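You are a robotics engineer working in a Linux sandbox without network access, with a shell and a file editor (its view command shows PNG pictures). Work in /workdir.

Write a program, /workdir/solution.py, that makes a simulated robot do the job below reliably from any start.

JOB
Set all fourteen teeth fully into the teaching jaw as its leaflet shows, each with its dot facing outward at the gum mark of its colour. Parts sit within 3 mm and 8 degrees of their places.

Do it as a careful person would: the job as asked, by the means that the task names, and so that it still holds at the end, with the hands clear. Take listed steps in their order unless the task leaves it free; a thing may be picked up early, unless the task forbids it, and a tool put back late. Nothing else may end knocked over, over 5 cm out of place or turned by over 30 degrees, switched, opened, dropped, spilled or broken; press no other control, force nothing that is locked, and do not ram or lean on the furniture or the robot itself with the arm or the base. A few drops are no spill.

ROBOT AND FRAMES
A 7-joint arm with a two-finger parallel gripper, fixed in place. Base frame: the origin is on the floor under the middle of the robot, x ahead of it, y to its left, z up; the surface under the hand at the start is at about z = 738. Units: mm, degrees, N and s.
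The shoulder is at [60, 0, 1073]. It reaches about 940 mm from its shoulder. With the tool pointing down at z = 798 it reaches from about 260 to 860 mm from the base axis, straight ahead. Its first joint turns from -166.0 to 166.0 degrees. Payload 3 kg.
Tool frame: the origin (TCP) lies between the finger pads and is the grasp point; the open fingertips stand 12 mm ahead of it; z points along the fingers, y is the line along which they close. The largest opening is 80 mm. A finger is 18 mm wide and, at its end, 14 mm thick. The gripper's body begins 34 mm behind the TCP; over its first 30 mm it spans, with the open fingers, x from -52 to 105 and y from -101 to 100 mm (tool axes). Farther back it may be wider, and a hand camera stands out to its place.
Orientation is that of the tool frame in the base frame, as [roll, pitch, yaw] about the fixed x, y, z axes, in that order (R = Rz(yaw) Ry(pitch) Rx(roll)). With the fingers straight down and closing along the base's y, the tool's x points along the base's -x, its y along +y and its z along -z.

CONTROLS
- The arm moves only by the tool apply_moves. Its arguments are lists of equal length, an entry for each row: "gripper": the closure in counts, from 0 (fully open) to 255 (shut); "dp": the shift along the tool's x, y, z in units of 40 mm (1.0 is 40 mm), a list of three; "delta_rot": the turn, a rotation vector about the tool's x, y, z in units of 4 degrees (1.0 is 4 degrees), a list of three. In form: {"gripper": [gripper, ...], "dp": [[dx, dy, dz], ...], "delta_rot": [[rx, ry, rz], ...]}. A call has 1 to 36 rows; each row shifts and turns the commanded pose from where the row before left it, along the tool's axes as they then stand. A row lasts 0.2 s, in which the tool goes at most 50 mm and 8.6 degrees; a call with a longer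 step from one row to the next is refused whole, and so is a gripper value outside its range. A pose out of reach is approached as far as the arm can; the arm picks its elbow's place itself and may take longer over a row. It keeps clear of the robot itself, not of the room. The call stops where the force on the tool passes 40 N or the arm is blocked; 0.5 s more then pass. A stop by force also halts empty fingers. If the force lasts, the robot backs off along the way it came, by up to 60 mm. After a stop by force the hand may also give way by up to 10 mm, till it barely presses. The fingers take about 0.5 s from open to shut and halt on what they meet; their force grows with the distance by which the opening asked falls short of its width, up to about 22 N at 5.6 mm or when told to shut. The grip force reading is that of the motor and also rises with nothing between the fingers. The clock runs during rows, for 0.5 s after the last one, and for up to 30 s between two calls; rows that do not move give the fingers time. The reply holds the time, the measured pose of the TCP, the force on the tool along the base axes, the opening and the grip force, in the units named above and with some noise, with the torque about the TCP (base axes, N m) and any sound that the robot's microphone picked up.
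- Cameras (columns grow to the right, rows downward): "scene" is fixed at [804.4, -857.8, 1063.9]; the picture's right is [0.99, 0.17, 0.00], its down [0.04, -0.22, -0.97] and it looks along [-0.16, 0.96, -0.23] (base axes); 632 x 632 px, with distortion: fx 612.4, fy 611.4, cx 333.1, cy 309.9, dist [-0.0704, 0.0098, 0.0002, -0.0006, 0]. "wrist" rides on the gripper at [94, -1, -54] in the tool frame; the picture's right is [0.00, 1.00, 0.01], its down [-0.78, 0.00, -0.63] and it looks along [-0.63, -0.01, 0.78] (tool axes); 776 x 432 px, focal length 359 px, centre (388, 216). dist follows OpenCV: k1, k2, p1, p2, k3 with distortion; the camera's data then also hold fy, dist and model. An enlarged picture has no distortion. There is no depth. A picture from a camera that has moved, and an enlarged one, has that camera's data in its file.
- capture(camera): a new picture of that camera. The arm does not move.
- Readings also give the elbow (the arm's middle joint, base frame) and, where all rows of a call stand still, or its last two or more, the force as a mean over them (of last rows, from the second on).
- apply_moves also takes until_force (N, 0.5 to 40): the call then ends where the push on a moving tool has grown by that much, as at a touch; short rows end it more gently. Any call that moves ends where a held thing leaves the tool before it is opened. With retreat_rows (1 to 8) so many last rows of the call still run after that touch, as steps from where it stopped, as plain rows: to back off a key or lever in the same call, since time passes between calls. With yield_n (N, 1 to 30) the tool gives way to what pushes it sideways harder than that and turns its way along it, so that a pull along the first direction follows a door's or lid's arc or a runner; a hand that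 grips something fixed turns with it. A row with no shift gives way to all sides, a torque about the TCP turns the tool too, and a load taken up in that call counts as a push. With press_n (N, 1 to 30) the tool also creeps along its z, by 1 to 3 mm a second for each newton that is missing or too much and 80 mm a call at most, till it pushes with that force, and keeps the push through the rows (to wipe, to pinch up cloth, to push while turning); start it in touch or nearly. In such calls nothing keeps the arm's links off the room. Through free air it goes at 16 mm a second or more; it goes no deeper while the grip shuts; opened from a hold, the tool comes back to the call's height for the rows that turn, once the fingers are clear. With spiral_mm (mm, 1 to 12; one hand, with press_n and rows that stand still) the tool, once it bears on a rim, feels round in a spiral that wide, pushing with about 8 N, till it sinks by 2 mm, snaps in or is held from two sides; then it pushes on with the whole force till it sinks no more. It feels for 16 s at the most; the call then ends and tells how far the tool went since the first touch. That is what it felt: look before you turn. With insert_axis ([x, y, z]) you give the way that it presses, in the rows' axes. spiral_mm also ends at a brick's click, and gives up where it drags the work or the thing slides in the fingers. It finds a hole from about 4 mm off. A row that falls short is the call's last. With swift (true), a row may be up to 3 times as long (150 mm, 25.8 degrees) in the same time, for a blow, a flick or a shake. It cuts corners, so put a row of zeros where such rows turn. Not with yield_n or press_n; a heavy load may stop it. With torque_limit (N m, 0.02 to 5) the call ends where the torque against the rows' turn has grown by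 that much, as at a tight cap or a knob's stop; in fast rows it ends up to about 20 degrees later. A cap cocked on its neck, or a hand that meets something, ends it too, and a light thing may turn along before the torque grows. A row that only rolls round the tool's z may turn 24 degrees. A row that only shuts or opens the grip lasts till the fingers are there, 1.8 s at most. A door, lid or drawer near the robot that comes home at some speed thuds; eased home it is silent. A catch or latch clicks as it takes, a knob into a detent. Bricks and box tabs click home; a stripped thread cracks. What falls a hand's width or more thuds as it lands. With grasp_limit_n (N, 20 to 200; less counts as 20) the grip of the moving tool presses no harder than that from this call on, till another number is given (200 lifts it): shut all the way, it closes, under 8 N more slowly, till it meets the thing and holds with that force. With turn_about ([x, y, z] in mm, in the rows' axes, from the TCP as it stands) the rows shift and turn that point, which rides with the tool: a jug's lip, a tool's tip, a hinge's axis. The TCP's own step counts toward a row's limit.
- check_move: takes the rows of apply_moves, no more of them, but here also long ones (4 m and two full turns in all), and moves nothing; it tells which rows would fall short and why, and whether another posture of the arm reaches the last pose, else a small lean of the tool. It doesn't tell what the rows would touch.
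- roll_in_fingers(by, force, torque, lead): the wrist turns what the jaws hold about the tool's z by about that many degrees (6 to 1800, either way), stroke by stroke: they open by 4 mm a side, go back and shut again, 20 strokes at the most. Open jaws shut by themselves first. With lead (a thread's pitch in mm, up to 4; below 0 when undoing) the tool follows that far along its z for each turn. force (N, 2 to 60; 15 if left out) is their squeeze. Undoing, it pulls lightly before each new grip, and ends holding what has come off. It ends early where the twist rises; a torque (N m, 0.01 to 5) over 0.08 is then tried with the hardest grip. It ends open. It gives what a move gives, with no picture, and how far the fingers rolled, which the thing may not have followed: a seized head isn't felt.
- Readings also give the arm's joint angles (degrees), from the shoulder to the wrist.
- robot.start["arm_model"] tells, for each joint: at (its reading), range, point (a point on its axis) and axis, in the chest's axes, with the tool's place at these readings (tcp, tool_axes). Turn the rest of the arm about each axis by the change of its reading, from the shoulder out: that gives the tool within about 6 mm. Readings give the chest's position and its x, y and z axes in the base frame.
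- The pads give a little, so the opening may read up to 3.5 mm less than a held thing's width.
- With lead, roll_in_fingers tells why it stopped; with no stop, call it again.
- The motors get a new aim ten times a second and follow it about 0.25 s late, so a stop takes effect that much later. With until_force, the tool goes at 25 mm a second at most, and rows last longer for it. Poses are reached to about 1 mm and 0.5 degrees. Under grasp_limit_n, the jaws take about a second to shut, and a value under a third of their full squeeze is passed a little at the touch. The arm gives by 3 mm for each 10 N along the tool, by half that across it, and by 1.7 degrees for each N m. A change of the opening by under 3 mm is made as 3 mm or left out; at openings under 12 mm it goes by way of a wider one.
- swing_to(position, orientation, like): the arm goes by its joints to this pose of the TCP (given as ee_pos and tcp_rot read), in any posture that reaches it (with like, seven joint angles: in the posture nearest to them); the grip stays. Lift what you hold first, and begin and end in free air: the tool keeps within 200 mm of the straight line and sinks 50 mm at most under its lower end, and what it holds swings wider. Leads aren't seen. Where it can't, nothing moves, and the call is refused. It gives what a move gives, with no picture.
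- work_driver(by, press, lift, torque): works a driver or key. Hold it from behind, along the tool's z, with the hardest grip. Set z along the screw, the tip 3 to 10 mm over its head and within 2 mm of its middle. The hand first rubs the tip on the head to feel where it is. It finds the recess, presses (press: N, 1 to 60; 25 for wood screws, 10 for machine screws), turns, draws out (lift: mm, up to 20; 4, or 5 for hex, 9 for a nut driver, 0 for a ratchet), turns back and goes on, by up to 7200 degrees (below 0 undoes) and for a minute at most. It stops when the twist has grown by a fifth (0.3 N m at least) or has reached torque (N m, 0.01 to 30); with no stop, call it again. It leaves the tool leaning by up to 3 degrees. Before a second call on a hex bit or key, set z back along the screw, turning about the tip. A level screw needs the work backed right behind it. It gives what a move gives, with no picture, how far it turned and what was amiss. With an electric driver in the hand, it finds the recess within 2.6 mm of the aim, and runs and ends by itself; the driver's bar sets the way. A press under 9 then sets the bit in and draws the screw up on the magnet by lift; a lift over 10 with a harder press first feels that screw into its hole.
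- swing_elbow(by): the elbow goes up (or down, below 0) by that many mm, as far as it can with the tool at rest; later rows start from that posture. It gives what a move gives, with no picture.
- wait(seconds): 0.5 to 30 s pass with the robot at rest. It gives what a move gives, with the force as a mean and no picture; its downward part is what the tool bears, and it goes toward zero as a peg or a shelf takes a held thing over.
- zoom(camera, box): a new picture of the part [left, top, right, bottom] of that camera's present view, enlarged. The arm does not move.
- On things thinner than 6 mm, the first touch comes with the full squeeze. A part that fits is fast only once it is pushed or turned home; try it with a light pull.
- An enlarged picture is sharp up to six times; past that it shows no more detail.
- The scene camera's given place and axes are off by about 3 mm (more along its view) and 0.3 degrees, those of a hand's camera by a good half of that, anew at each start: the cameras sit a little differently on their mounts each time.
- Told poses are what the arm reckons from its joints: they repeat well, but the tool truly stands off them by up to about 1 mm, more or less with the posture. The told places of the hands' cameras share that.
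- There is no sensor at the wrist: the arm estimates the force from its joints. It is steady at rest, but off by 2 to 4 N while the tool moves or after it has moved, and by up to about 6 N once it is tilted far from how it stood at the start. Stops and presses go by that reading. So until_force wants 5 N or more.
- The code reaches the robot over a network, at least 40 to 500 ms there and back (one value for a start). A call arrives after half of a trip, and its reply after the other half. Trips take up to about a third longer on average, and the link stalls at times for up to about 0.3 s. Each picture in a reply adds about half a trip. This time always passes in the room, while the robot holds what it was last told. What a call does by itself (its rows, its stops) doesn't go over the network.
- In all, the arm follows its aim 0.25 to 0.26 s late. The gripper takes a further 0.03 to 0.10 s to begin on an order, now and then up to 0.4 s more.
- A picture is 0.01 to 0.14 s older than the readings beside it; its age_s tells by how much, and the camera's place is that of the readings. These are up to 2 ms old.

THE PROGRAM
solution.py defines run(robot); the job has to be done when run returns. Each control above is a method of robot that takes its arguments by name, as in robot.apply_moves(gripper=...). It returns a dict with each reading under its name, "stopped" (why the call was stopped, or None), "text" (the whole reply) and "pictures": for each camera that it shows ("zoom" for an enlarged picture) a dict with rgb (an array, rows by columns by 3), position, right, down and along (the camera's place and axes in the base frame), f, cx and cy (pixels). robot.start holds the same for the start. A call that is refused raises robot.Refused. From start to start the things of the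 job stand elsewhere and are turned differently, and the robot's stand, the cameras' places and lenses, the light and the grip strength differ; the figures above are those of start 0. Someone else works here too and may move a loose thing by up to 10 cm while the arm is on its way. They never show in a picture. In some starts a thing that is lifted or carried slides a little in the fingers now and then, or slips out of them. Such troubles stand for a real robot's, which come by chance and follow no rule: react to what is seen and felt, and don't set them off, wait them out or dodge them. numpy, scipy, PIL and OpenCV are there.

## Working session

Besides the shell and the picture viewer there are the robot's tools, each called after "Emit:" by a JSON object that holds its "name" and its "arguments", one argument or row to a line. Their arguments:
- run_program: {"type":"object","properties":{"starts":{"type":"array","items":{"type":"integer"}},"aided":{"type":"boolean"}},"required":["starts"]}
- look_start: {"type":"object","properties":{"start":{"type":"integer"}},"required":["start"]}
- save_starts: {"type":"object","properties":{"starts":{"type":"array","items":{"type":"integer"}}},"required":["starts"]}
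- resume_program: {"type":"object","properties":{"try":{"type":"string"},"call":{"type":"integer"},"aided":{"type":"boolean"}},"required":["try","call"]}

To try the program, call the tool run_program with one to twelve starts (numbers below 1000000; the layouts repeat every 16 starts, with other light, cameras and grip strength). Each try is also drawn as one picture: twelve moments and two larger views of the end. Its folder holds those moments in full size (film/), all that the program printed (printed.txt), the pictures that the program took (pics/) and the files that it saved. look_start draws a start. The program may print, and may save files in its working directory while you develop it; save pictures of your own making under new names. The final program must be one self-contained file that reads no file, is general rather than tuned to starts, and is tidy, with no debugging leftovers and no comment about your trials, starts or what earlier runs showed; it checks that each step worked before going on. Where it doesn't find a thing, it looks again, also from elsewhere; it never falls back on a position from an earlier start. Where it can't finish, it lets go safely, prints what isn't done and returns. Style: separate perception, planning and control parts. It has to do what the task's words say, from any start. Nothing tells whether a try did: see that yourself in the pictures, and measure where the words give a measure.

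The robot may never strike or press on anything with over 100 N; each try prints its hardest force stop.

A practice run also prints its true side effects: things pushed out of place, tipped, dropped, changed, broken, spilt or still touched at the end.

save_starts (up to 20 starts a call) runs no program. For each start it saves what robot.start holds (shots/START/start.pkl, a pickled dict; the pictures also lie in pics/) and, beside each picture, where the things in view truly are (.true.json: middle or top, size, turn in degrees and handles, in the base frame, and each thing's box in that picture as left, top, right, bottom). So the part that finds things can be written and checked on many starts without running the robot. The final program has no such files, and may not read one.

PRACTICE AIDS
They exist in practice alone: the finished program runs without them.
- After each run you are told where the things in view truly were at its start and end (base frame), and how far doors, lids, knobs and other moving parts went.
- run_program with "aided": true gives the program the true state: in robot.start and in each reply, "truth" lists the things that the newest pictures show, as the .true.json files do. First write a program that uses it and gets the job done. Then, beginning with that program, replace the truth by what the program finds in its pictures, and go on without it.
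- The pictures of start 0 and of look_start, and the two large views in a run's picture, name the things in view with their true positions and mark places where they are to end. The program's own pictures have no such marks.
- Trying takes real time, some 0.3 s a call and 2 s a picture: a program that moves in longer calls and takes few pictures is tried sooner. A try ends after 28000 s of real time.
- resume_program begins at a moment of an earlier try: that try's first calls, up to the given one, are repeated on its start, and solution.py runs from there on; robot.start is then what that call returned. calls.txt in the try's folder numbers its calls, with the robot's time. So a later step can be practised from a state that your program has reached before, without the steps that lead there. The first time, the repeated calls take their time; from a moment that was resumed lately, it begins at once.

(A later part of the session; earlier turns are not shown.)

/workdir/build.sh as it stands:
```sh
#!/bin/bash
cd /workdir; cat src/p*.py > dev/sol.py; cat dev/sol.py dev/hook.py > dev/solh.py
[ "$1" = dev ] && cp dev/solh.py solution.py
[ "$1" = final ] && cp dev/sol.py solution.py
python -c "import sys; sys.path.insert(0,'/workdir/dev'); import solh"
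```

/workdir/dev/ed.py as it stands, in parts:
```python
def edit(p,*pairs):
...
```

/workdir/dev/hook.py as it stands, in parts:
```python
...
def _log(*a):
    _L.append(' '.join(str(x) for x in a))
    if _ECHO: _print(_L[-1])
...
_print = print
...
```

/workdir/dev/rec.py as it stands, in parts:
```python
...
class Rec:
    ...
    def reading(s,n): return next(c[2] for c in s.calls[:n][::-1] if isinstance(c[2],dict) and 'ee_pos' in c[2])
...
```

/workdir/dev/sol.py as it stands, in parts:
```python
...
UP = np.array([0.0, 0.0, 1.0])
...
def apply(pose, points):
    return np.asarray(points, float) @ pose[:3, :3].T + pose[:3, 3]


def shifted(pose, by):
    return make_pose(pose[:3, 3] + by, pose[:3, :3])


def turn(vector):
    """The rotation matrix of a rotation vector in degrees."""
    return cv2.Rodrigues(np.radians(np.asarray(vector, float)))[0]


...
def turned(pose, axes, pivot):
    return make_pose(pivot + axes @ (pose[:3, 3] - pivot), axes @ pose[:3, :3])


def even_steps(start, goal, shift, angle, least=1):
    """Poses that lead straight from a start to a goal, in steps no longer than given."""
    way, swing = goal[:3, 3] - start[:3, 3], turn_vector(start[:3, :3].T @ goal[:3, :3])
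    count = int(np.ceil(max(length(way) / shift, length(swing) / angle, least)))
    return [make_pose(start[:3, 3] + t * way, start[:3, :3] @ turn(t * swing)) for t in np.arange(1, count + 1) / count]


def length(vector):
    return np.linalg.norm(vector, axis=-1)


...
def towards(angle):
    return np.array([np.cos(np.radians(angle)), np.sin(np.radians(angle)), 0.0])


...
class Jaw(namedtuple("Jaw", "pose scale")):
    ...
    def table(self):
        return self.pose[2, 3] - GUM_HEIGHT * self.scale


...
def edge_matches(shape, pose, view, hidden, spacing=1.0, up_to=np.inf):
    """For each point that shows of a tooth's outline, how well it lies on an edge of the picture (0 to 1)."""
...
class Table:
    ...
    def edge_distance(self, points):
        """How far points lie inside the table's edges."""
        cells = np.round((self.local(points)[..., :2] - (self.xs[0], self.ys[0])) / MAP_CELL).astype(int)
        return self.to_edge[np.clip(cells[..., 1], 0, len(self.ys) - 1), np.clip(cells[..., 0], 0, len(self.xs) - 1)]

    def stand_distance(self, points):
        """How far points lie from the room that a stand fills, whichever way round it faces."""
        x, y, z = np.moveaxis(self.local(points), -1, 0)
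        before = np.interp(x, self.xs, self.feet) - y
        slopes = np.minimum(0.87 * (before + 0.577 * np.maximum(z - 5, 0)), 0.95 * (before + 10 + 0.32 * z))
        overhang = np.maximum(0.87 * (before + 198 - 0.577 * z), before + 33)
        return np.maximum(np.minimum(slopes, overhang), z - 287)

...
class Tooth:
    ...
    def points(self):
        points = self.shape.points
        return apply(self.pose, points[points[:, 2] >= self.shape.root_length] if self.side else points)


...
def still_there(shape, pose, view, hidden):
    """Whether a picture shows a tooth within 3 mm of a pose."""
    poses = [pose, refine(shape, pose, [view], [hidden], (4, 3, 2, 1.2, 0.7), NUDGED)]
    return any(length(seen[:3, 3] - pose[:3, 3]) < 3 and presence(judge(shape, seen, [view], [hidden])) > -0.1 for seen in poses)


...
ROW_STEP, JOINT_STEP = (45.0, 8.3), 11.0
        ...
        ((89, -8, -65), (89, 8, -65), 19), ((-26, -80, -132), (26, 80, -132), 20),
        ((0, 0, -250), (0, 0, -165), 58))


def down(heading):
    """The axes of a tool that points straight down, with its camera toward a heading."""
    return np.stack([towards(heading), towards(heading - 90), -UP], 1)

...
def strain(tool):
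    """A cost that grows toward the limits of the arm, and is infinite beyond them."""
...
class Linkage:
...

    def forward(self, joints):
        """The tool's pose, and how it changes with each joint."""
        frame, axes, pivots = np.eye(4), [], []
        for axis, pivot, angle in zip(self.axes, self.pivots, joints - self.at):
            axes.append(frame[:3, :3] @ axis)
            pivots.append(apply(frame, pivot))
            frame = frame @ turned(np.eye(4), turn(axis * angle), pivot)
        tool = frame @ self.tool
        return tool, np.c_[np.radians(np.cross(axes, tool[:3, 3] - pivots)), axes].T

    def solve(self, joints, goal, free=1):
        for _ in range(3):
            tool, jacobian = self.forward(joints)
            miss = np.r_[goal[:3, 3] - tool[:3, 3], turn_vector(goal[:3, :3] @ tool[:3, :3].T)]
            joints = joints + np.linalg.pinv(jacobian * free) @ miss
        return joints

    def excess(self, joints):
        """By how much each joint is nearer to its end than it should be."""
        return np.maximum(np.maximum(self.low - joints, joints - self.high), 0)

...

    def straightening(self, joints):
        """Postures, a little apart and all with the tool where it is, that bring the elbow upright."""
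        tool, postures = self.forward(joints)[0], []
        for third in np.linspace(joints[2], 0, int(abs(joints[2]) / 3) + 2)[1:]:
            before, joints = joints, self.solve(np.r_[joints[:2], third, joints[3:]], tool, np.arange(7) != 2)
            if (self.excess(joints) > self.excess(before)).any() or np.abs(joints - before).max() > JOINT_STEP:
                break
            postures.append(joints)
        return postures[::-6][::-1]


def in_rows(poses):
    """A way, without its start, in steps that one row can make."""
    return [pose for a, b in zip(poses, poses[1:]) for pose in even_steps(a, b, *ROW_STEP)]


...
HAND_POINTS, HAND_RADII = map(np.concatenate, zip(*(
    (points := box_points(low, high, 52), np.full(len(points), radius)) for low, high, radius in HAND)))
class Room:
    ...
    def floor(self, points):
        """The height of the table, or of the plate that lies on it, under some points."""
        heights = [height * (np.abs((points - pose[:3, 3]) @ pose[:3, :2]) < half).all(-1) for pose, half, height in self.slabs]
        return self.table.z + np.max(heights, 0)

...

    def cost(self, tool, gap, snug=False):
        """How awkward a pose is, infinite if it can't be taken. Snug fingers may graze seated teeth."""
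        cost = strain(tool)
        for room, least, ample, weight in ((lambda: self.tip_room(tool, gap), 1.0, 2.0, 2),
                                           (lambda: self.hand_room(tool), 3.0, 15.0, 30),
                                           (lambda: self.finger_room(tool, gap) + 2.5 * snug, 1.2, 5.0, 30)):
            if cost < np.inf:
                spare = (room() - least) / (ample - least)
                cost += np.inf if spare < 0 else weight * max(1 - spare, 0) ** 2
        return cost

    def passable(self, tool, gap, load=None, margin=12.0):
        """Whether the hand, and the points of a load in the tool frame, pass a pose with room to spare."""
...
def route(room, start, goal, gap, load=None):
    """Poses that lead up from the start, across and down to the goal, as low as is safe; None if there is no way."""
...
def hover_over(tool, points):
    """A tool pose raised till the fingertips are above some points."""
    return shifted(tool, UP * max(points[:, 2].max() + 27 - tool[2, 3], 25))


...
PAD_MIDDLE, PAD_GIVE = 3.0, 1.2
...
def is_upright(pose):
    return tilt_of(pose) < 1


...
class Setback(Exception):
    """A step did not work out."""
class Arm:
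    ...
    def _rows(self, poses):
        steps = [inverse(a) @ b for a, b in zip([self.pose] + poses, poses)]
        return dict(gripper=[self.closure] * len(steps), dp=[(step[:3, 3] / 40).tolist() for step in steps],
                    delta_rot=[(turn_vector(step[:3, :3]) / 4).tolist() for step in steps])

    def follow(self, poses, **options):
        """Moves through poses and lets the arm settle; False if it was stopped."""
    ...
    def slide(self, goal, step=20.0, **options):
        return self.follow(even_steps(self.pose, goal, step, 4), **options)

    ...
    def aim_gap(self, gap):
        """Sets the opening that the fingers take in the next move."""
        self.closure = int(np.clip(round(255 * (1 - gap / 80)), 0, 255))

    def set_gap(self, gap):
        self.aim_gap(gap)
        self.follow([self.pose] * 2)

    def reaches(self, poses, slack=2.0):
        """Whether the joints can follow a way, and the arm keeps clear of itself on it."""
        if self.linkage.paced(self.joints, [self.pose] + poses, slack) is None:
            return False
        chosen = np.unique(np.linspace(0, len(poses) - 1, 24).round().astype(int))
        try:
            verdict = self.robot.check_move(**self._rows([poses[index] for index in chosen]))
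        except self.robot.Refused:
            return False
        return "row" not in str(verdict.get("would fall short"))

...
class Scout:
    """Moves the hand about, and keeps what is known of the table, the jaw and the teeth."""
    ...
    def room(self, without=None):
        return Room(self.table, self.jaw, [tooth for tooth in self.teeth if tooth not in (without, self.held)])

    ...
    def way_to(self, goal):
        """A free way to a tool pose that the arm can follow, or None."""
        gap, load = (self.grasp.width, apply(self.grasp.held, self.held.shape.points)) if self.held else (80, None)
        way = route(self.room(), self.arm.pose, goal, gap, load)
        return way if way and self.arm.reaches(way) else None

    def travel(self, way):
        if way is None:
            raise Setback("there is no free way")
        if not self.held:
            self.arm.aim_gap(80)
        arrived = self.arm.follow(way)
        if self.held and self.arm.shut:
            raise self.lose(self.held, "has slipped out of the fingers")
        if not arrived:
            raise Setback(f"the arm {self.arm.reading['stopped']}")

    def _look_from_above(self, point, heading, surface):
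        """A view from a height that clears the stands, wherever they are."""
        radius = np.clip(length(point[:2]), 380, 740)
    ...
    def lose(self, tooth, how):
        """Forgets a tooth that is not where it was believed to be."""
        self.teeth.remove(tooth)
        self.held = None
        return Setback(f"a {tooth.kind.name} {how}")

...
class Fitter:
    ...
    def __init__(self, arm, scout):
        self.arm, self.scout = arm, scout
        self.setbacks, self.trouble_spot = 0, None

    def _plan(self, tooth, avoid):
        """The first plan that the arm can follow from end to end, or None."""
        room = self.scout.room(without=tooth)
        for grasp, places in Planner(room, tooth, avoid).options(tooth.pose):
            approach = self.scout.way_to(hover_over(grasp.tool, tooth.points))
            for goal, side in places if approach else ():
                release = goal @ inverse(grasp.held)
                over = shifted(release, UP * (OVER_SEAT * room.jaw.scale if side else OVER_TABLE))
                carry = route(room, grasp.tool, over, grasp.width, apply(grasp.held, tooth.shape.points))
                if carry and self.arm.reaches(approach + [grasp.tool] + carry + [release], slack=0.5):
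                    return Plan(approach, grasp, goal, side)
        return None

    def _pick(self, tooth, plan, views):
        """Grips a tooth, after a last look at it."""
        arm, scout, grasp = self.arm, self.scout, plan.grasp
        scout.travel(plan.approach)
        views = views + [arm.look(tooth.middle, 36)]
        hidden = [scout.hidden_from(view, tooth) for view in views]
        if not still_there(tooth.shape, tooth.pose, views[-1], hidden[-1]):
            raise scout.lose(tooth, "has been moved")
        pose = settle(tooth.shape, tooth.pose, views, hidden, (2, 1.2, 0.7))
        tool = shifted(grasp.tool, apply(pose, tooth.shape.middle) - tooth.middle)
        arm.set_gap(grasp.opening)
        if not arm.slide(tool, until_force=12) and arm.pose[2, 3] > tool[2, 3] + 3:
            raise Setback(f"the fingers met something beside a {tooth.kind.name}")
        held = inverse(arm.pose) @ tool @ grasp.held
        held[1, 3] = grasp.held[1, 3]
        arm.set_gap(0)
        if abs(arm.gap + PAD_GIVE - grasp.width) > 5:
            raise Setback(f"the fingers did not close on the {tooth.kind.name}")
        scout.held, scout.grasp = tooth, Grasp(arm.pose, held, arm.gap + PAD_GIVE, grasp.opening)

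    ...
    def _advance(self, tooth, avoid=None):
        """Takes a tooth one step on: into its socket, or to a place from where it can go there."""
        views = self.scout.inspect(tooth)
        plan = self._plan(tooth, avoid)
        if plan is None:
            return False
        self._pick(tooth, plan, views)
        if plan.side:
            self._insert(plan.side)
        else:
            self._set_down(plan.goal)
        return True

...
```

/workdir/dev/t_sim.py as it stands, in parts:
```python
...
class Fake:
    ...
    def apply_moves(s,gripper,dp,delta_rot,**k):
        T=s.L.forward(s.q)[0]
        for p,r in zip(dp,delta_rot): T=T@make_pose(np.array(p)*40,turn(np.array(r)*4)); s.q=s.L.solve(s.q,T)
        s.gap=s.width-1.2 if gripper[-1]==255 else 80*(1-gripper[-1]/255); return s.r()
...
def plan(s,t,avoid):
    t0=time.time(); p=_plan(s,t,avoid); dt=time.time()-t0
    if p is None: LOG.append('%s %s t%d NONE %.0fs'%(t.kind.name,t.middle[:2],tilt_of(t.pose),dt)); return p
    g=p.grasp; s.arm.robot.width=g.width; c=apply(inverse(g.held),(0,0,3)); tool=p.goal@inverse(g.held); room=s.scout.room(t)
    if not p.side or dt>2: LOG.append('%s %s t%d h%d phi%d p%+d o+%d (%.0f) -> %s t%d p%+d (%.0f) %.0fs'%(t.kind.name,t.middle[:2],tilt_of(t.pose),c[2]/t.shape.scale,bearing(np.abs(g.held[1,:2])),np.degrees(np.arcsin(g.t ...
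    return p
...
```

```bash
cd /workdir && export OMP_NUM_THREADS=1 && cat dev/t_slip.py | head -30; python dev/t_slip.py $(ls runs | grep -E "^01[15]_") 2>&1 | cut -c1-200 | tail -40; cat dev/t_sim.py
```

```text
import sys; sys.path.insert(0,'dev')
from rec import *
for d in sys.argv[1:]:
    r=Rec(d); T=None
    for i,c in enumerate(r.calls):
        if isinstance(c[2],dict) and 'left the tool' in str(c[2].get('stopped')):
            T=T or r.table(); p=np.array(c[2]['ee_pos']); a=r.reading(i)['ee_pos']
            name=re.findall(r'_plan (\w+ ?[a-z]*) h',r.log[:r.log.index('#%d apply'%(i+1))])[-1]
            n=[k for k in r.pics if k>i][:6]; ts={tuple(t['centre']) for k in n for t in r.truth(k,name)}
            print(d,i+1,name,'from',T.local(a),'left at',T.local(p),'edge %.0f'%T.edge_distance(p),'front',T.ys[T.top.any(1).argmax()],'feet',np.median(T.feet),[T.local(t) for t in ts if sol.length(np.subtract(t,p)[:2])<250],c[2]['stopped'][:18],'of',len(c[1]['dp']))
011_start19 308 large premolar from [-143.6  -82.1   14.3] left at [323.9 -97.8 119.1] edge 98 front -194.0 feet 147.0 [] stopped in row 23: of 33
011_start21 350 small premolar from [-148.    98.2   30.2] left at [-103.3   88.3   69.6] edge 242 front -152.0 feet 145.0 [array([-173.5,  110.5,    7.1])] stopped in row 4:  of 29
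011_start25 439 small molar from [-191.3  -25.3   39.9] left at [-173.3  -19.7  119.7] edge 190 front -208.0 feet 147.0 [array([-145.2,    3.3,   14.6])] stopped in row 5:  of 30
011_start25 540 small molar from [-145.2    8.5   29.5] left at [195.  -68.4 118.1] edge 142 front -208.0 feet 147.0 [array([138.2,  -9.1,  18.6])] stopped in row 18: of 33
015_start1005 99 small incisor from [-154.7   94.6   33.2] left at [-29.4 -48.   88.8] edge 126 front -172.0 feet 137.0 [array([-13.1,   8.8,  17.9])] stopped in row 15: of 19
015_start1007 295 large premolar from [ 374.5 -124.2   32.1] left at [156.6 -40.6  74.6] edge 164 front -202.0 feet 134.28 [array([131.3, -42.7,  11.4])] stopped in row 29: of 36
015_start1007 511 small molar from [-340.8  -36.7   38. ] left at [-295.5  -20.5   73.3] edge 158 front -202.0 feet 134.28 [array([-300.6,  -60.5,   18.4])] stopped in row 6:  of 30
015_start1036 221 canine from [-124.4  -67.5   84.8] left at [-122.6  -66.5   86.9] edge 98 front -162.0 feet 171.0 [array([-173.3,  -81.3,    8.1]), array([ 41.6, -49.6,  45.1])] stopped in row 1:  o
015_start1049 192 large incisor from [ 175.4 -148.    33.2] left at [ 143.8 -135.1   70. ] edge 72 front -206.0 feet 139.0 [array([ 223.7, -153.6,    9.3]), array([ 31.5, -63.1,  44.3])] stopped in ro
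015_start17 357 large molar from [214.8 126.9  30.8] left at [180.1 110.2  85.8] edge 262 front -150.0 feet 203.0 [array([213.2, 130.7,  13.1])] stopped in row 4:  of 23
015_start19 270 small premolar from [-297.3   38.3   41.5] left at [-298.3   37.9   69.7] edge 142 front -194.0 feet 147.0 [array([-393.4,  118.2,   11.1])] stopped in row 14: of 30
015_start19 471 large molar from [426.4  53.4  35.1] left at [175.8  36.2  88.4] edge 232 front -194.0 feet 147.0 [array([215.6,  91.3,  15.1]), array([76.5, 32.8, 42.1])] stopped in row 13: of 36
015_start19 555 large molar from [462.8 -64.8  35. ] left at [440.8 -62.2  99.3] edge 134 front -194.0 feet 147.0 [array([493.9, -90.1,  15.1])] stopped in row 4:  of 36
015_start19 591 large molar from [498.7 -99.3  18.8] left at [465.7 -66.1  54.8] edge 130 front -194.0 feet 147.0 [array([490.4, -89.3,  15.1])] stopped in row 30: of 32
"""kinematic dry run: t_sim.py job S..  |  t_sim.py mc N S.."""
import sys,pickle,time,os; sys.path.insert(0,'dev')
import sol; from sol import *
np.set_printoptions(precision=0,suppress=True,linewidth=170)
START=pickle.load(open('shots/0/start.pkl','rb'))
def world(s):
    f=f'dev/world{s}.pkl'
    if not os.path.exists(f):
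        import t_plan; tb,jaw,teeth=t_plan.world(s); pickle.dump((tb,jaw,[(KINDS.index(t.kind),t.pose) for t in teeth]),open(f,'wb'))
    np.set_printoptions(precision=0); tb,jaw,o=pickle.load(open(f,'rb')); return tb,jaw,[Tooth(ToothShape(KINDS[i],jaw.scale),p) for i,p in o]
class Fake:
    class Refused(Exception): pass
    def __init__(s): s.start=START; s.L=Linkage(START); s.q=np.array(START['joint angles']); s.gap=80; s.width=20; s.swings=0; s.qs=[]
    def r(s):
        T=s.L.forward(s.q)[0]; s.qs.append(s.q)
        return {'ee_pos':T[:3,3],'tcp_rot':Rotation.from_matrix(T[:3,:3]).as_euler('xyz',degrees=True),'joint angles':s.q,'finger_gap':s.gap,'stopped':None}
    def apply_moves(s,gripper,dp,delta_rot,**k):
        T=s.L.forward(s.q)[0]
        for p,r in zip(dp,delta_rot): T=T@make_pose(np.array(p)*40,turn(np.array(r)*4)); s.q=s.L.solve(s.q,T)
        s.gap=s.width-1.2 if gripper[-1]==255 else 80*(1-gripper[-1]/255); return s.r()
    def check_move(s,**k): return {}
    def swing_to(s,like,**k):
        a=s.L.forward(s.q)[0]; m=s.L.forward((s.q+like)/2)[0]; DEV.append(length(apply(a,HAND_POINTS)-apply(m,HAND_POINTS)).max()); s.q=np.array(like); s.swings+=1; return s.r()
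DEV=[0]
np.set_printoptions(precision=0)
class V:
    def __init__(s,arm): s.eye=(arm.pose@arm.camera.mount)[:3,3]
Arm.look=lambda s,*a:V(s); Scout.hidden_from=lambda *a:None; sol.still_there=lambda *a:True; sol.settle=lambda sh,p,*a:p; sol.fit_held=lambda sh,g,*a:g
Scout.jaw_in=lambda s,v:s.jaw; Scout.socket_fit=lambda s,t,v:Fit(t.pose,1,1,1); Scout.find_jaw_again=lambda s:None; Scout._update_teeth=lambda *a:None
_insp=Scout.inspect
def insp(s,t):
    sol.locate=lambda *a:[Fit(t.pose,1,1,1)]; v=_insp(s,t)
    if len(v)<2: print('   few views',t.middle)
    return v
Scout.inspect=insp
LOG=[]; _plan=Fitter._plan
def plan(s,t,avoid):
    t0=time.time(); p=_plan(s,t,avoid); dt=time.time()-t0
    if p is None: LOG.append('%s %s t%d NONE %.0fs'%(t.kind.name,t.middle[:2],tilt_of(t.pose),dt)); return p
    g=p.grasp; s.arm.robot.width=g.width; c=apply(inverse(g.held),(0,0,3)); tool=p.goal@inverse(g.held); room=s.scout.room(t)
    if not p.side or dt>2: LOG.append('%s %s t%d h%d phi%d p%+d o+%d (%.0f) -> %s t%d p%+d (%.0f) %.0fs'%(t.kind.name,t.middle[:2],tilt_of(t.pose),c[2]/t.shape.scale,bearing(np.abs(g.held[1,:2])),np.degrees(np.arcsin(g.tool[2,0])),g.opening-g.width,room.hand_room(g.tool),p.side or p.goal[:2,3],tilt_of(p.goal),np.degrees(np.arcsin(tool[2,0])),room.hand_room(tool),dt))
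    return p
Fitter._plan=plan
def setup(s):
    tb,jaw,teeth=world(s); R=Fake(); arm=Arm(R); sc=Scout(arm); sc.table,sc.jaw,sc.teeth=tb,jaw,teeth; LOG.clear(); return R,sc,Fitter(arm,sc)
def heights(room,pts):
    h=room.floor(pts); d,i=room.tree.query(pts[:,:2],k=12,distance_upper_bound=3.5); z=np.r_[room.points[:,2],0][i].max(1); return np.maximum(h,z)
def scatter(s,seed):
    rng=np.random.default_rng(seed+1000*s); R,sc,F=setup(s); i=rng.integers(len(sc.teeth)); t=sc.teeth[i]
    for o in sc.teeth[:i]: o.side=-1 if sc.seated(o.kind) else 1; o.pose=sc.jaw.seat(o.kind,o.side)
    room=sc.room(t); room.tree=cKDTree(room.points[:,:2]); G=sc.table.grid.reshape(-1,3)
    while 1:
        p=G[rng.integers(len(G))].copy() if seed%2 else sc.jaw.place((rng.uniform(-120,120),rng.uniform(-100,110),0))
        if not(380<length(p[:2])<880) or sc.table.edge_distance(p)<10 or abs(sc.table.local(p)[0])>450: continue
        yaw,roll=rng.uniform(0,360),rng.choice([0,90,180,270,0,180,30]); c=[]
        for dx,dy,tilt in itertools.product((-8,0,8),(-8,0,8),(85,65,50,105)):
            ax=turn(UP*yaw)@turn((0,tilt,0))@turn(UP*roll); q=make_pose(p+(dx,dy,0)-ax@t.shape.middle*1.15,ax); pts=apply(q,t.shape.points)
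            lift=(heights(room,pts)-pts[:,2]).max(); c.append((lift+.01*(abs(dx)+abs(dy)),shifted(q,UP*lift)))
        t.pose=min(c,key=lambda x:x[0])[1]
        if sc.table.stand_distance(t.points).min()>0 and t.points[:,2].min()<sc.jaw.pose[2,3]+1 and cKDTree(np.vstack([o.points for o in room.teeth])[:,:2]).query(t.points[:,:2])[0].min()>2: return R,sc,F,t
if __name__=='__main__':
  if sys.argv[1]=='job':
    for s in map(int,sys.argv[2:]):
        R,sc,F=setup(s); t0=time.time(); sol.MOST_SETBACKS=3
        for k in KINDS: F.fit_pair(k)
        print('start',s,sc.missing(),'swings',R.swings,'dev %.1f'%max(DEV),'q',np.min(R.qs,0),np.max(R.qs,0),'%.0fs'%(time.time()-t0)); [print('   ',l) for l in LOG]
  else:
    for s in map(int,sys.argv[3:]):
      res=[]
      for seed in range(int(sys.argv[2])):
        R,sc,F,t=scatter(s,seed); info='jaw %s stand %.0f near %.0f floor %.0f'%(apply(inverse(sc.jaw.pose),t.middle)[:2]/sc.jaw.scale,sc.table.stand_distance(t.points).min(),cKDTree(sc.room(t).points[:,:2]).query(t.points[:,:2])[0].min(),t.points[:,2].min()-sc.table.z)
        try:
            for n in range(6):
                if not F._advance(t): F._make_room(t)
                if t.side: break
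        except Setback as e: LOG.append(str(e))
        res.append(n+1 if t.side else 0)
        if not t.side or n>3: print(' seed %d/%d %s'%(s,seed,info),*LOG[:2],sep=' | ',flush=True)
      print('start',s,res,flush=True)
```

```bash
cd /workdir && export OMP_NUM_THREADS=1 && cp -r src src_bak_015 && cat dev/ed.py && cat > /tmp/e.py <<'E'
import sys; sys.path.insert(0,'dev'); from ed import edit
edit('p7',
'''        ((0, 0, -250), (0, 0, -165), 58))
''','''        ((0, 0, -250), (0, 0, -165), 58))

# The forearm as balls: their places from the wrist along the fifth and the sixth axis, and their radii.
FOREARM_BALLS = np.array([(0, 0), (0, 85), (-80, 85), (-170, 50), (-230, 0)])
FOREARM_RADII = np.array([58, 62, 45, 55, 62])
''',
('''    def forward(self, joints):''','''    def solve(self'''),
'''    def _chain(self, joints):
        frame, axes, pivots = np.eye(4), [], []
        for axis, pivot, angle in zip(self.axes, self.pivots, joints - self.at):
            axes.append(frame[:3, :3] @ axis)
            pivots.append(apply(frame, pivot))
            frame = frame @ turned(np.eye(4), turn(axis * angle), pivot)
        return frame @ self.tool, axes, pivots

    def forward(self, joints):
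        """The tool's pose, and how it changes with each joint."""
        tool, axes, pivots = self._chain(joints)
        return tool, np.c_[np.radians(np.cross(axes, tool[:3, 3] - pivots)), axes].T

    def forearm(self, joints):
        _, axes, pivots = self._chain(joints)
        return pivots[5] + FOREARM_BALLS @ axes[4:6]

''',
('''    def excess(self, joints):''','''    def straightening'''),
'''    def excess(self, joints, room=None):
        """By how much each joint is nearer to its end than it should be, and the forearm to the things of a room."""
        crowding = (26 - room.forearm_room(self.forearm(joints))) / 3 if room else 0
        return np.maximum(np.r_[np.maximum(self.low - joints, joints - self.high), crowding], 0)

    def paced(self, joints, poses, slack=2.5, room=None):
        """A way, without its start, in rows that suit every joint; None if one would whirl or the excess would grow."""
        rows, least = poses[:1], self.excess(joints, room)
        for pose in in_rows(poses):
            before, joints = joints, self.solve(joints, pose)
            haste, excess = np.abs(joints - before).max() / JOINT_STEP, self.excess(joints, room)
            least = np.minimum(least, excess)
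            if haste > 4 or (excess > least + slack).any():
                return None
            rows += even_steps(rows[-1], pose, *ROW_STEP, max(haste, 1))
        return rows[1:]

''',
'''    def cost(self, tool, gap, snug=False):''',
'''    def forearm_room(self, balls):
        things = length(balls[:, None] - self.points[::3]).min(1)
        return (np.min([things, balls[:, 2] - self.floor(balls), self.table.stand_distance(balls) + 8], 0) - FOREARM_RADII).min()

    def cost(self, tool, gap, snug=False):''')
edit('p6',
'''    """Whether a picture shows a tooth within 3 mm of a pose."""
''','''    """Whether a tooth is within 3 mm of a pose, as far as a picture can tell."""
    if len(edge_matches(shape, pose, view, hidden)) < 40:
        return True
''')
edit('p9',
'''    def reaches(self, poses, slack=2.0):
        """Whether the joints can follow a way, and the arm keeps clear of itself on it."""
        if self.linkage.paced(self.joints, [self.pose] + poses, slack) is None:''',
'''    def back_off(self, way):
        """Goes back a few steps along a way on which the arm was stopped."""
        misses = [length(apply(pose - self.pose, HAND_POINTS)).max() for pose in way]
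        self.follow(way[:max(np.argmin(misses), 1)][:-5:-1])

    def reaches(self, poses, room, slack=2.0):
        """Whether the joints can follow a way, and the arm keeps clear of the room and of itself on it."""
        if self.linkage.paced(self.joints, [self.pose] + poses, slack, room) is None:''',
'''        way = route(self.room(), self.arm.pose, goal, gap, load)
        return way if way and self.arm.reaches(way) else None''',
'''        room = self.room()
        way = route(room, self.arm.pose, goal, gap, load)
        return way if way and self.arm.reaches(way, room) else None''',
'''        arrived = self.arm.follow(way)
''','''        start = self.arm.pose
        arrived = self.arm.follow(way)
''',
'''        if not arrived:
            raise Setback(f"the arm {self.arm.reading['stopped']}")
''','''        if not arrived:
            setback = Setback(f"the arm {self.arm.reading['stopped']}")
            self.arm.back_off([start] + way)
            raise setback
''',
'''carry + [release], slack=0.5):''','''carry + [release], room, slack=0.5):''',
'''        self.setbacks, self.trouble_spot = 0, None
''','''        self.setbacks, self.trouble_spot = 0, None
        self.failed_picks = []
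''',
'''            approach = self.scout.way_to(hover_over(grasp.tool, tooth.points))
''','''            if sum(length(apply(tool - grasp.tool, HAND_POINTS)).max() < 35 for tool in self.failed_picks) > 1:
                continue
            approach = self.scout.way_to(hover_over(grasp.tool, tooth.points))
''',
'''        if abs(arm.gap + PAD_GIVE - grasp.width) > 5:''',
'''        if arm.shut or abs(arm.gap + PAD_GIVE - grasp.width) > (5 if is_upright(plan.goal) else 9):''',
'''        self._pick(tooth, plan, views)
''','''        try:
            self._pick(tooth, plan, views)
        except Setback:
            self.failed_picks.append(plan.grasp.tool)
            raise
''')
E
python /tmp/e.py && ./build.sh && (python dev/t_sim.py job 0 2 3 4 5 6 7 > /tmp/j1 & python dev/t_sim.py job 8 9 10 11 12 13 14 15 > /tmp/j2; wait; cat /tmp/j1 /tmp/j2 | cut -c1-170)
```

```text
def edit(p,*pairs):
    p=__import__('glob').glob('/workdir/src/'+p+'*')[0] if '/' not in p else p
    s=open(p).read()
    for a,b in zip(pairs[::2],pairs[1::2]):
        if isinstance(a,tuple):
            assert s.count(a[0])==1,(p,a[0],s.count(a[0])); i=s.index(a[0]); j=s.index(a[1],i+1) if a[1] else len(s); s=s[:i]+b+s[j:]
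        else:
            assert s.count(a)==1,(p,a,s.count(a)); s=s.replace(a,b)
    open(p,'w').write(s)
start 0 [] swings 30 dev 6.4 q [ -35.   -2.  -49.   57.  -86.    1. -195.] [ 97.  69.  48. 163.  78.  97.  96.] 21s
    small incisor [289. 320.] t82 h17 phi87 p+10 o+20 (13) -> [698. 111.] t85 p+7 (16) 4s
    small incisor [684.  93.] t85 h28 phi87 p-29 o+14 (10) -> [684.  93.] t0 p+55 (6) 0s
    large incisor [861. -25.] t0 h28 phi59 p-10 o+14 (19) -> [684.  93.] t0 p-9 (31) 1s
    large incisor [259. 348.] t84 h32 phi89 p+45 o+14 (10) -> [243. 338.] t0 p-39 (3) 3s
    small molar [426. 449.] t0 h28 phi14 p-5 o+14 (13) -> [667.  77.] t0 p-4 (44) 1s
start 2 [] swings 37 dev 7.7 q [   7.   -1.  -52.   56.  -41.    5. -181.] [152.  68.  59. 159.  80.  77.  92.] 15s
    small incisor [ 63. 644.] t0 h30 phi0 p-5 o+14 (17) -> [153. 545.] t0 p-4 (58) 0s
    large incisor [550. 588.] t0 h28 phi0 p+0 o+14 (16) -> [679. 397.] t0 p+0 (42) 0s
    large incisor [-40. 453.] t84 h28 phi39 p-14 o+14 (12) -> [702. 389.] t85 p-14 (37) 2s
    large incisor [679. 397.] t85 h35 phi39 p-20 o+14 (10) -> [679. 397.] t0 p+65 (10) 1s
start 3 [] swings 25 dev 9.9 q [ -36.    9.  -53.   55.  -50.   10. -190.] [101.  66.  54. 151.  73.  89. 103.] 13s
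    large premolar [313. 400.] t81 h28 phi79 p+5 o+17 (15) -> [516. 159.] t85 p+9 (40) 2s
    large premolar [521. 135.] t85 h28 phi79 p-25 o+14 (19) -> [521. 135.] t0 p+60 (10) 1s
start 4 [] swings 25 dev 10.3 q [ -20.    1.  -61.   81.  -32.   14. -193.] [124.  56.  41. 157.  58.  59.  93.] 10s
    small incisor [234. 555.] t0 h28 phi0 p+0 o+14 (21) -> [648. 225.] t0 p+0 (24) 1s
start 5 ['large premolar'] swings 39 dev 10.3 q [ -14.    5.  -51.   45.  -47.   19. -191.] [115.  76.  47. 147.  45.  77. 100.] 16s
    small premolar [365. 698.] t0 h28 phi14 p-5 o+14 (18) -> [299. 636.] t0 p-4 (39) 0s
    large premolar [713. 320.] t0 h28 phi15 p-5 o+14 (15) -> [674. 199.] t0 p-4 (46) 0s
start 6 [] swings 18 dev 10.3 q [ -19.   12.  -46.   47.  -48.   16. -185.] [114.  80.  51. 142.  50.  84.  96.] 12s
    small incisor [517. 572.] t0 h27 phi0 p-5 o+14 (18) -> [251. 521.] t0 p-4 (25) 0s
    large incisor [923.  63.] t0 h28 phi29 p+29 o+14 (44) -> [703.  39.] t0 p+29 (14) 2s
start 7 [] swings 24 dev 10.3 q [ -36.    4.  -54.   49.  -53.   11. -186.] [ 92.  79.  59. 156.  59.  61.  93.] 16s
    small incisor [386. 562.] t0 h33 phi0 p+0 o+7 (21) -> [464. 414.] t0 p+0 (22) 1s
    large incisor [438. 542.] t0 h27 phi0 p-5 o+13 (17) -> [464. 414.] t0 p-5 (16) 0s
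    small premolar [359. 598.] t0 h28 phi0 p+0 o+14 (18) -> [464. 414.] t0 p+0 (15) 0s
    large premolar [450. 485.] t0 h28 phi0 p+0 o+13 (44) -> [464. 414.] t0 p+0 (12) 0s
    small molar [931.  55.] t0 h28 phi75 p+35 o+14 (27) -> [683.  41.] t0 p+35 (31) 2s
start 8 [] swings 34 dev 7.7 q [ -34.    1.  -67.   58.  -46.   10. -191.] [122.  70.  55. 156.  68.  64.  93.] 13s
    large incisor [862.  72.] t0 h30 phi14 p-14 o+14 (13) -> [814. -76.] t0 p-14 (42) 1s
    large molar [440. 593.] t0 h28 phi0 p-5 o+14 (13) -> [616.  52.] t0 p-4 (54) 1s
start 9 [] swings 29 dev 8.0 q [ -38.   -2.  -61.   61.  -56.   14. -191.] [110.  64.  58. 162.  53.  62.  93.] 12s
    large incisor [488. 452.] t0 h28 phi0 p+0 o+14 (20) -> [556.   9.] t0 p+0 (58) 1s
    small premolar [821.  72.] t0 h28 phi0 p+0 o+14 (16) -> [ 781. -145.] t0 p+0 (25) 0s
start 10 [] swings 34 dev 8.4 q [ -51.   -6.  -57.   44.  -57.    7. -183.] [ 76.  89.  65. 165. 106.  96. 103.] 17s
    large incisor [941. -65.] t86 h17 phi31 p+39 o+41 (4) -> [ 700. -135.] t85 p+40 (14) 3s
    large incisor [ 694. -110.] t85 h32 phi31 p-20 o+14 (9) -> [ 694. -110.] t0 p+65 (8) 1s
    large premolar [626. -30.] t82 h28 phi81 p-25 o+14 (19) -> [654. -81.] t0 p+57 (14) 1s
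    small molar [730. 107.] t44 h27 phi49 p+5 o+16 (17) -> [ 669. -100.] t0 p+48 (23) 0s
start 11 [] swings 26 dev 8.4 q [ -61.  -10.  -45.   63.  -54.    7. -182.] [ 79.  59.  61. 169.  42.  61.  92.] 11s
    large molar [386. 488.] t20 h27 phi10 p+0 o+14 (18) -> [363. 259.] t0 p+19 (24) 0s
    small molar [738.  73.] t0 h27 phi0 p+0 o+14 (29) -> [657.  85.] t0 p+0 (19) 0s
start 12 [] swings 32 dev 10.9 q [ -18.    4.  -59.   72.  -58.    2. -188.] [122.  66.  49. 156. 103.  59.  89.] 13s
    large molar [322. 602.] t0 h27 phi0 p-5 o+14 (15) -> [522. 109.] t0 p-4 (29) 1s
    small molar [676. 337.] t64 h32 phi77 p-25 o+14 (10) -> [731. -20.] t0 p+39 (20) 0s
start 13 [] swings 28 dev 10.9 q [ -26.   13.  -54.   55.  -49.   16. -190.] [103.  71.  49. 142.  49.  64.  94.] 9s
start 14 [] swings 31 dev 10.9 q [ -26.    4.  -49.   64.  -53.    3. -185.] [116.  68.  55. 156.  51.  60.  99.] 12s
    large incisor [847.  76.] t0 h28 phi0 p-10 o+14 (22) -> [645. 201.] t0 p-9 (26) 0s
    canine [467. 476.] t0 h28 phi75 p-14 o+14 (13) -> [463. 474.] t0 p-15 (25) 1s
start 15 [] swings 31 dev 12.3 q [ -39.    4. -115.   56.  -53.   -6. -197.] [140.  68.  72. 164.  54.  66.  94.] 11s
    large premolar [466. 330.] t55 h32 phi9 p+0 o+14 (21) -> [731. 162.] t0 p+55 (10) 0s
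    large molar [437. 462.] t0 h28 phi0 p+0 o+14 (14) -> [697. 160.] t0 p+0 (42) 0s
```

```bash
cd /workdir && export OMP_NUM_THREADS=1 && cat build.sh && cat > dev/stress.py <<'E'

# ---- stress: deliberate drops ----
_travel = Scout.travel; _DROPS = [0]; _RNG = []
def _stress_travel(self, way):
    if not _RNG: _RNG.append(np.random.default_rng(int(abs(_R.start['ee_pos'][0] * 10 + _R.start['ee_pos'][1] * 1000))))
    rng = _RNG[0]
    if way and self.held and _DROPS[0] < 8 and rng.random() < 0.36:
        for _ in range(30):
            p = way[rng.integers(len(way))]
            p = shifted(p, towards(rng.uniform(0, 360)) * rng.uniform(0, 90) + UP * max(self.table.z + 75 - p[2, 3], 0))
            if self.table.edge_distance(p[:3, 3]) > 90 and strain(p) < np.inf and self.room().passable(p, 60, apply(self.grasp.held, self.held.shape.points)):
                w = self.way_to(p)
                if w:
                    _travel(self, w); _DROPS[0] += 1
                    a = self.arm; a.aim_gap(a.gap + 16); d = towards(rng.uniform(0, 360)) * 8 + UP * 4
                    rows = a._rows([shifted(a.pose, d * k) for k in (1, 2, 2, 2)]); rows['gripper'][0] = 255
                    a.reading = a.robot.apply_moves(**rows)
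                    a.slide(shifted(a.pose, UP * 25)); a.set_gap(0)
                    raise self.lose(self.held, "DROP")
    return _travel(self, way)
Scout.travel = _stress_travel
def print(*a):
    _log('!!', *a)
    if 'DROP' not in str(a) and 'slipped' not in str(a): _print('#%d' % len(_R.calls), ' '.join(map(str, a))[:90])
E
cat > build.sh <<'E'
#!/bin/bash
cd /workdir; cat src/p*.py > dev/sol.py
if [ "$1" = dev ]; then cat dev/sol.py dev/hook.py > solution.py; fi
if [ "$1" = stress ]; then cat dev/sol.py dev/hook.py dev/stress.py > solution.py; fi
if [ "$1" = final ]; then cp dev/sol.py solution.py; fi
E
./build.sh stress && python -c "import ast;ast.parse(open('solution.py').read())"
```

```text
#!/bin/bash
cd /workdir; cat src/p*.py > dev/sol.py; cat dev/sol.py dev/hook.py > dev/solh.py
[ "$1" = dev ] && cp dev/solh.py solution.py
[ "$1" = final ] && cp dev/sol.py solution.py
python -c "import sys; sys.path.insert(0,'/workdir/dev'); import solh"
```

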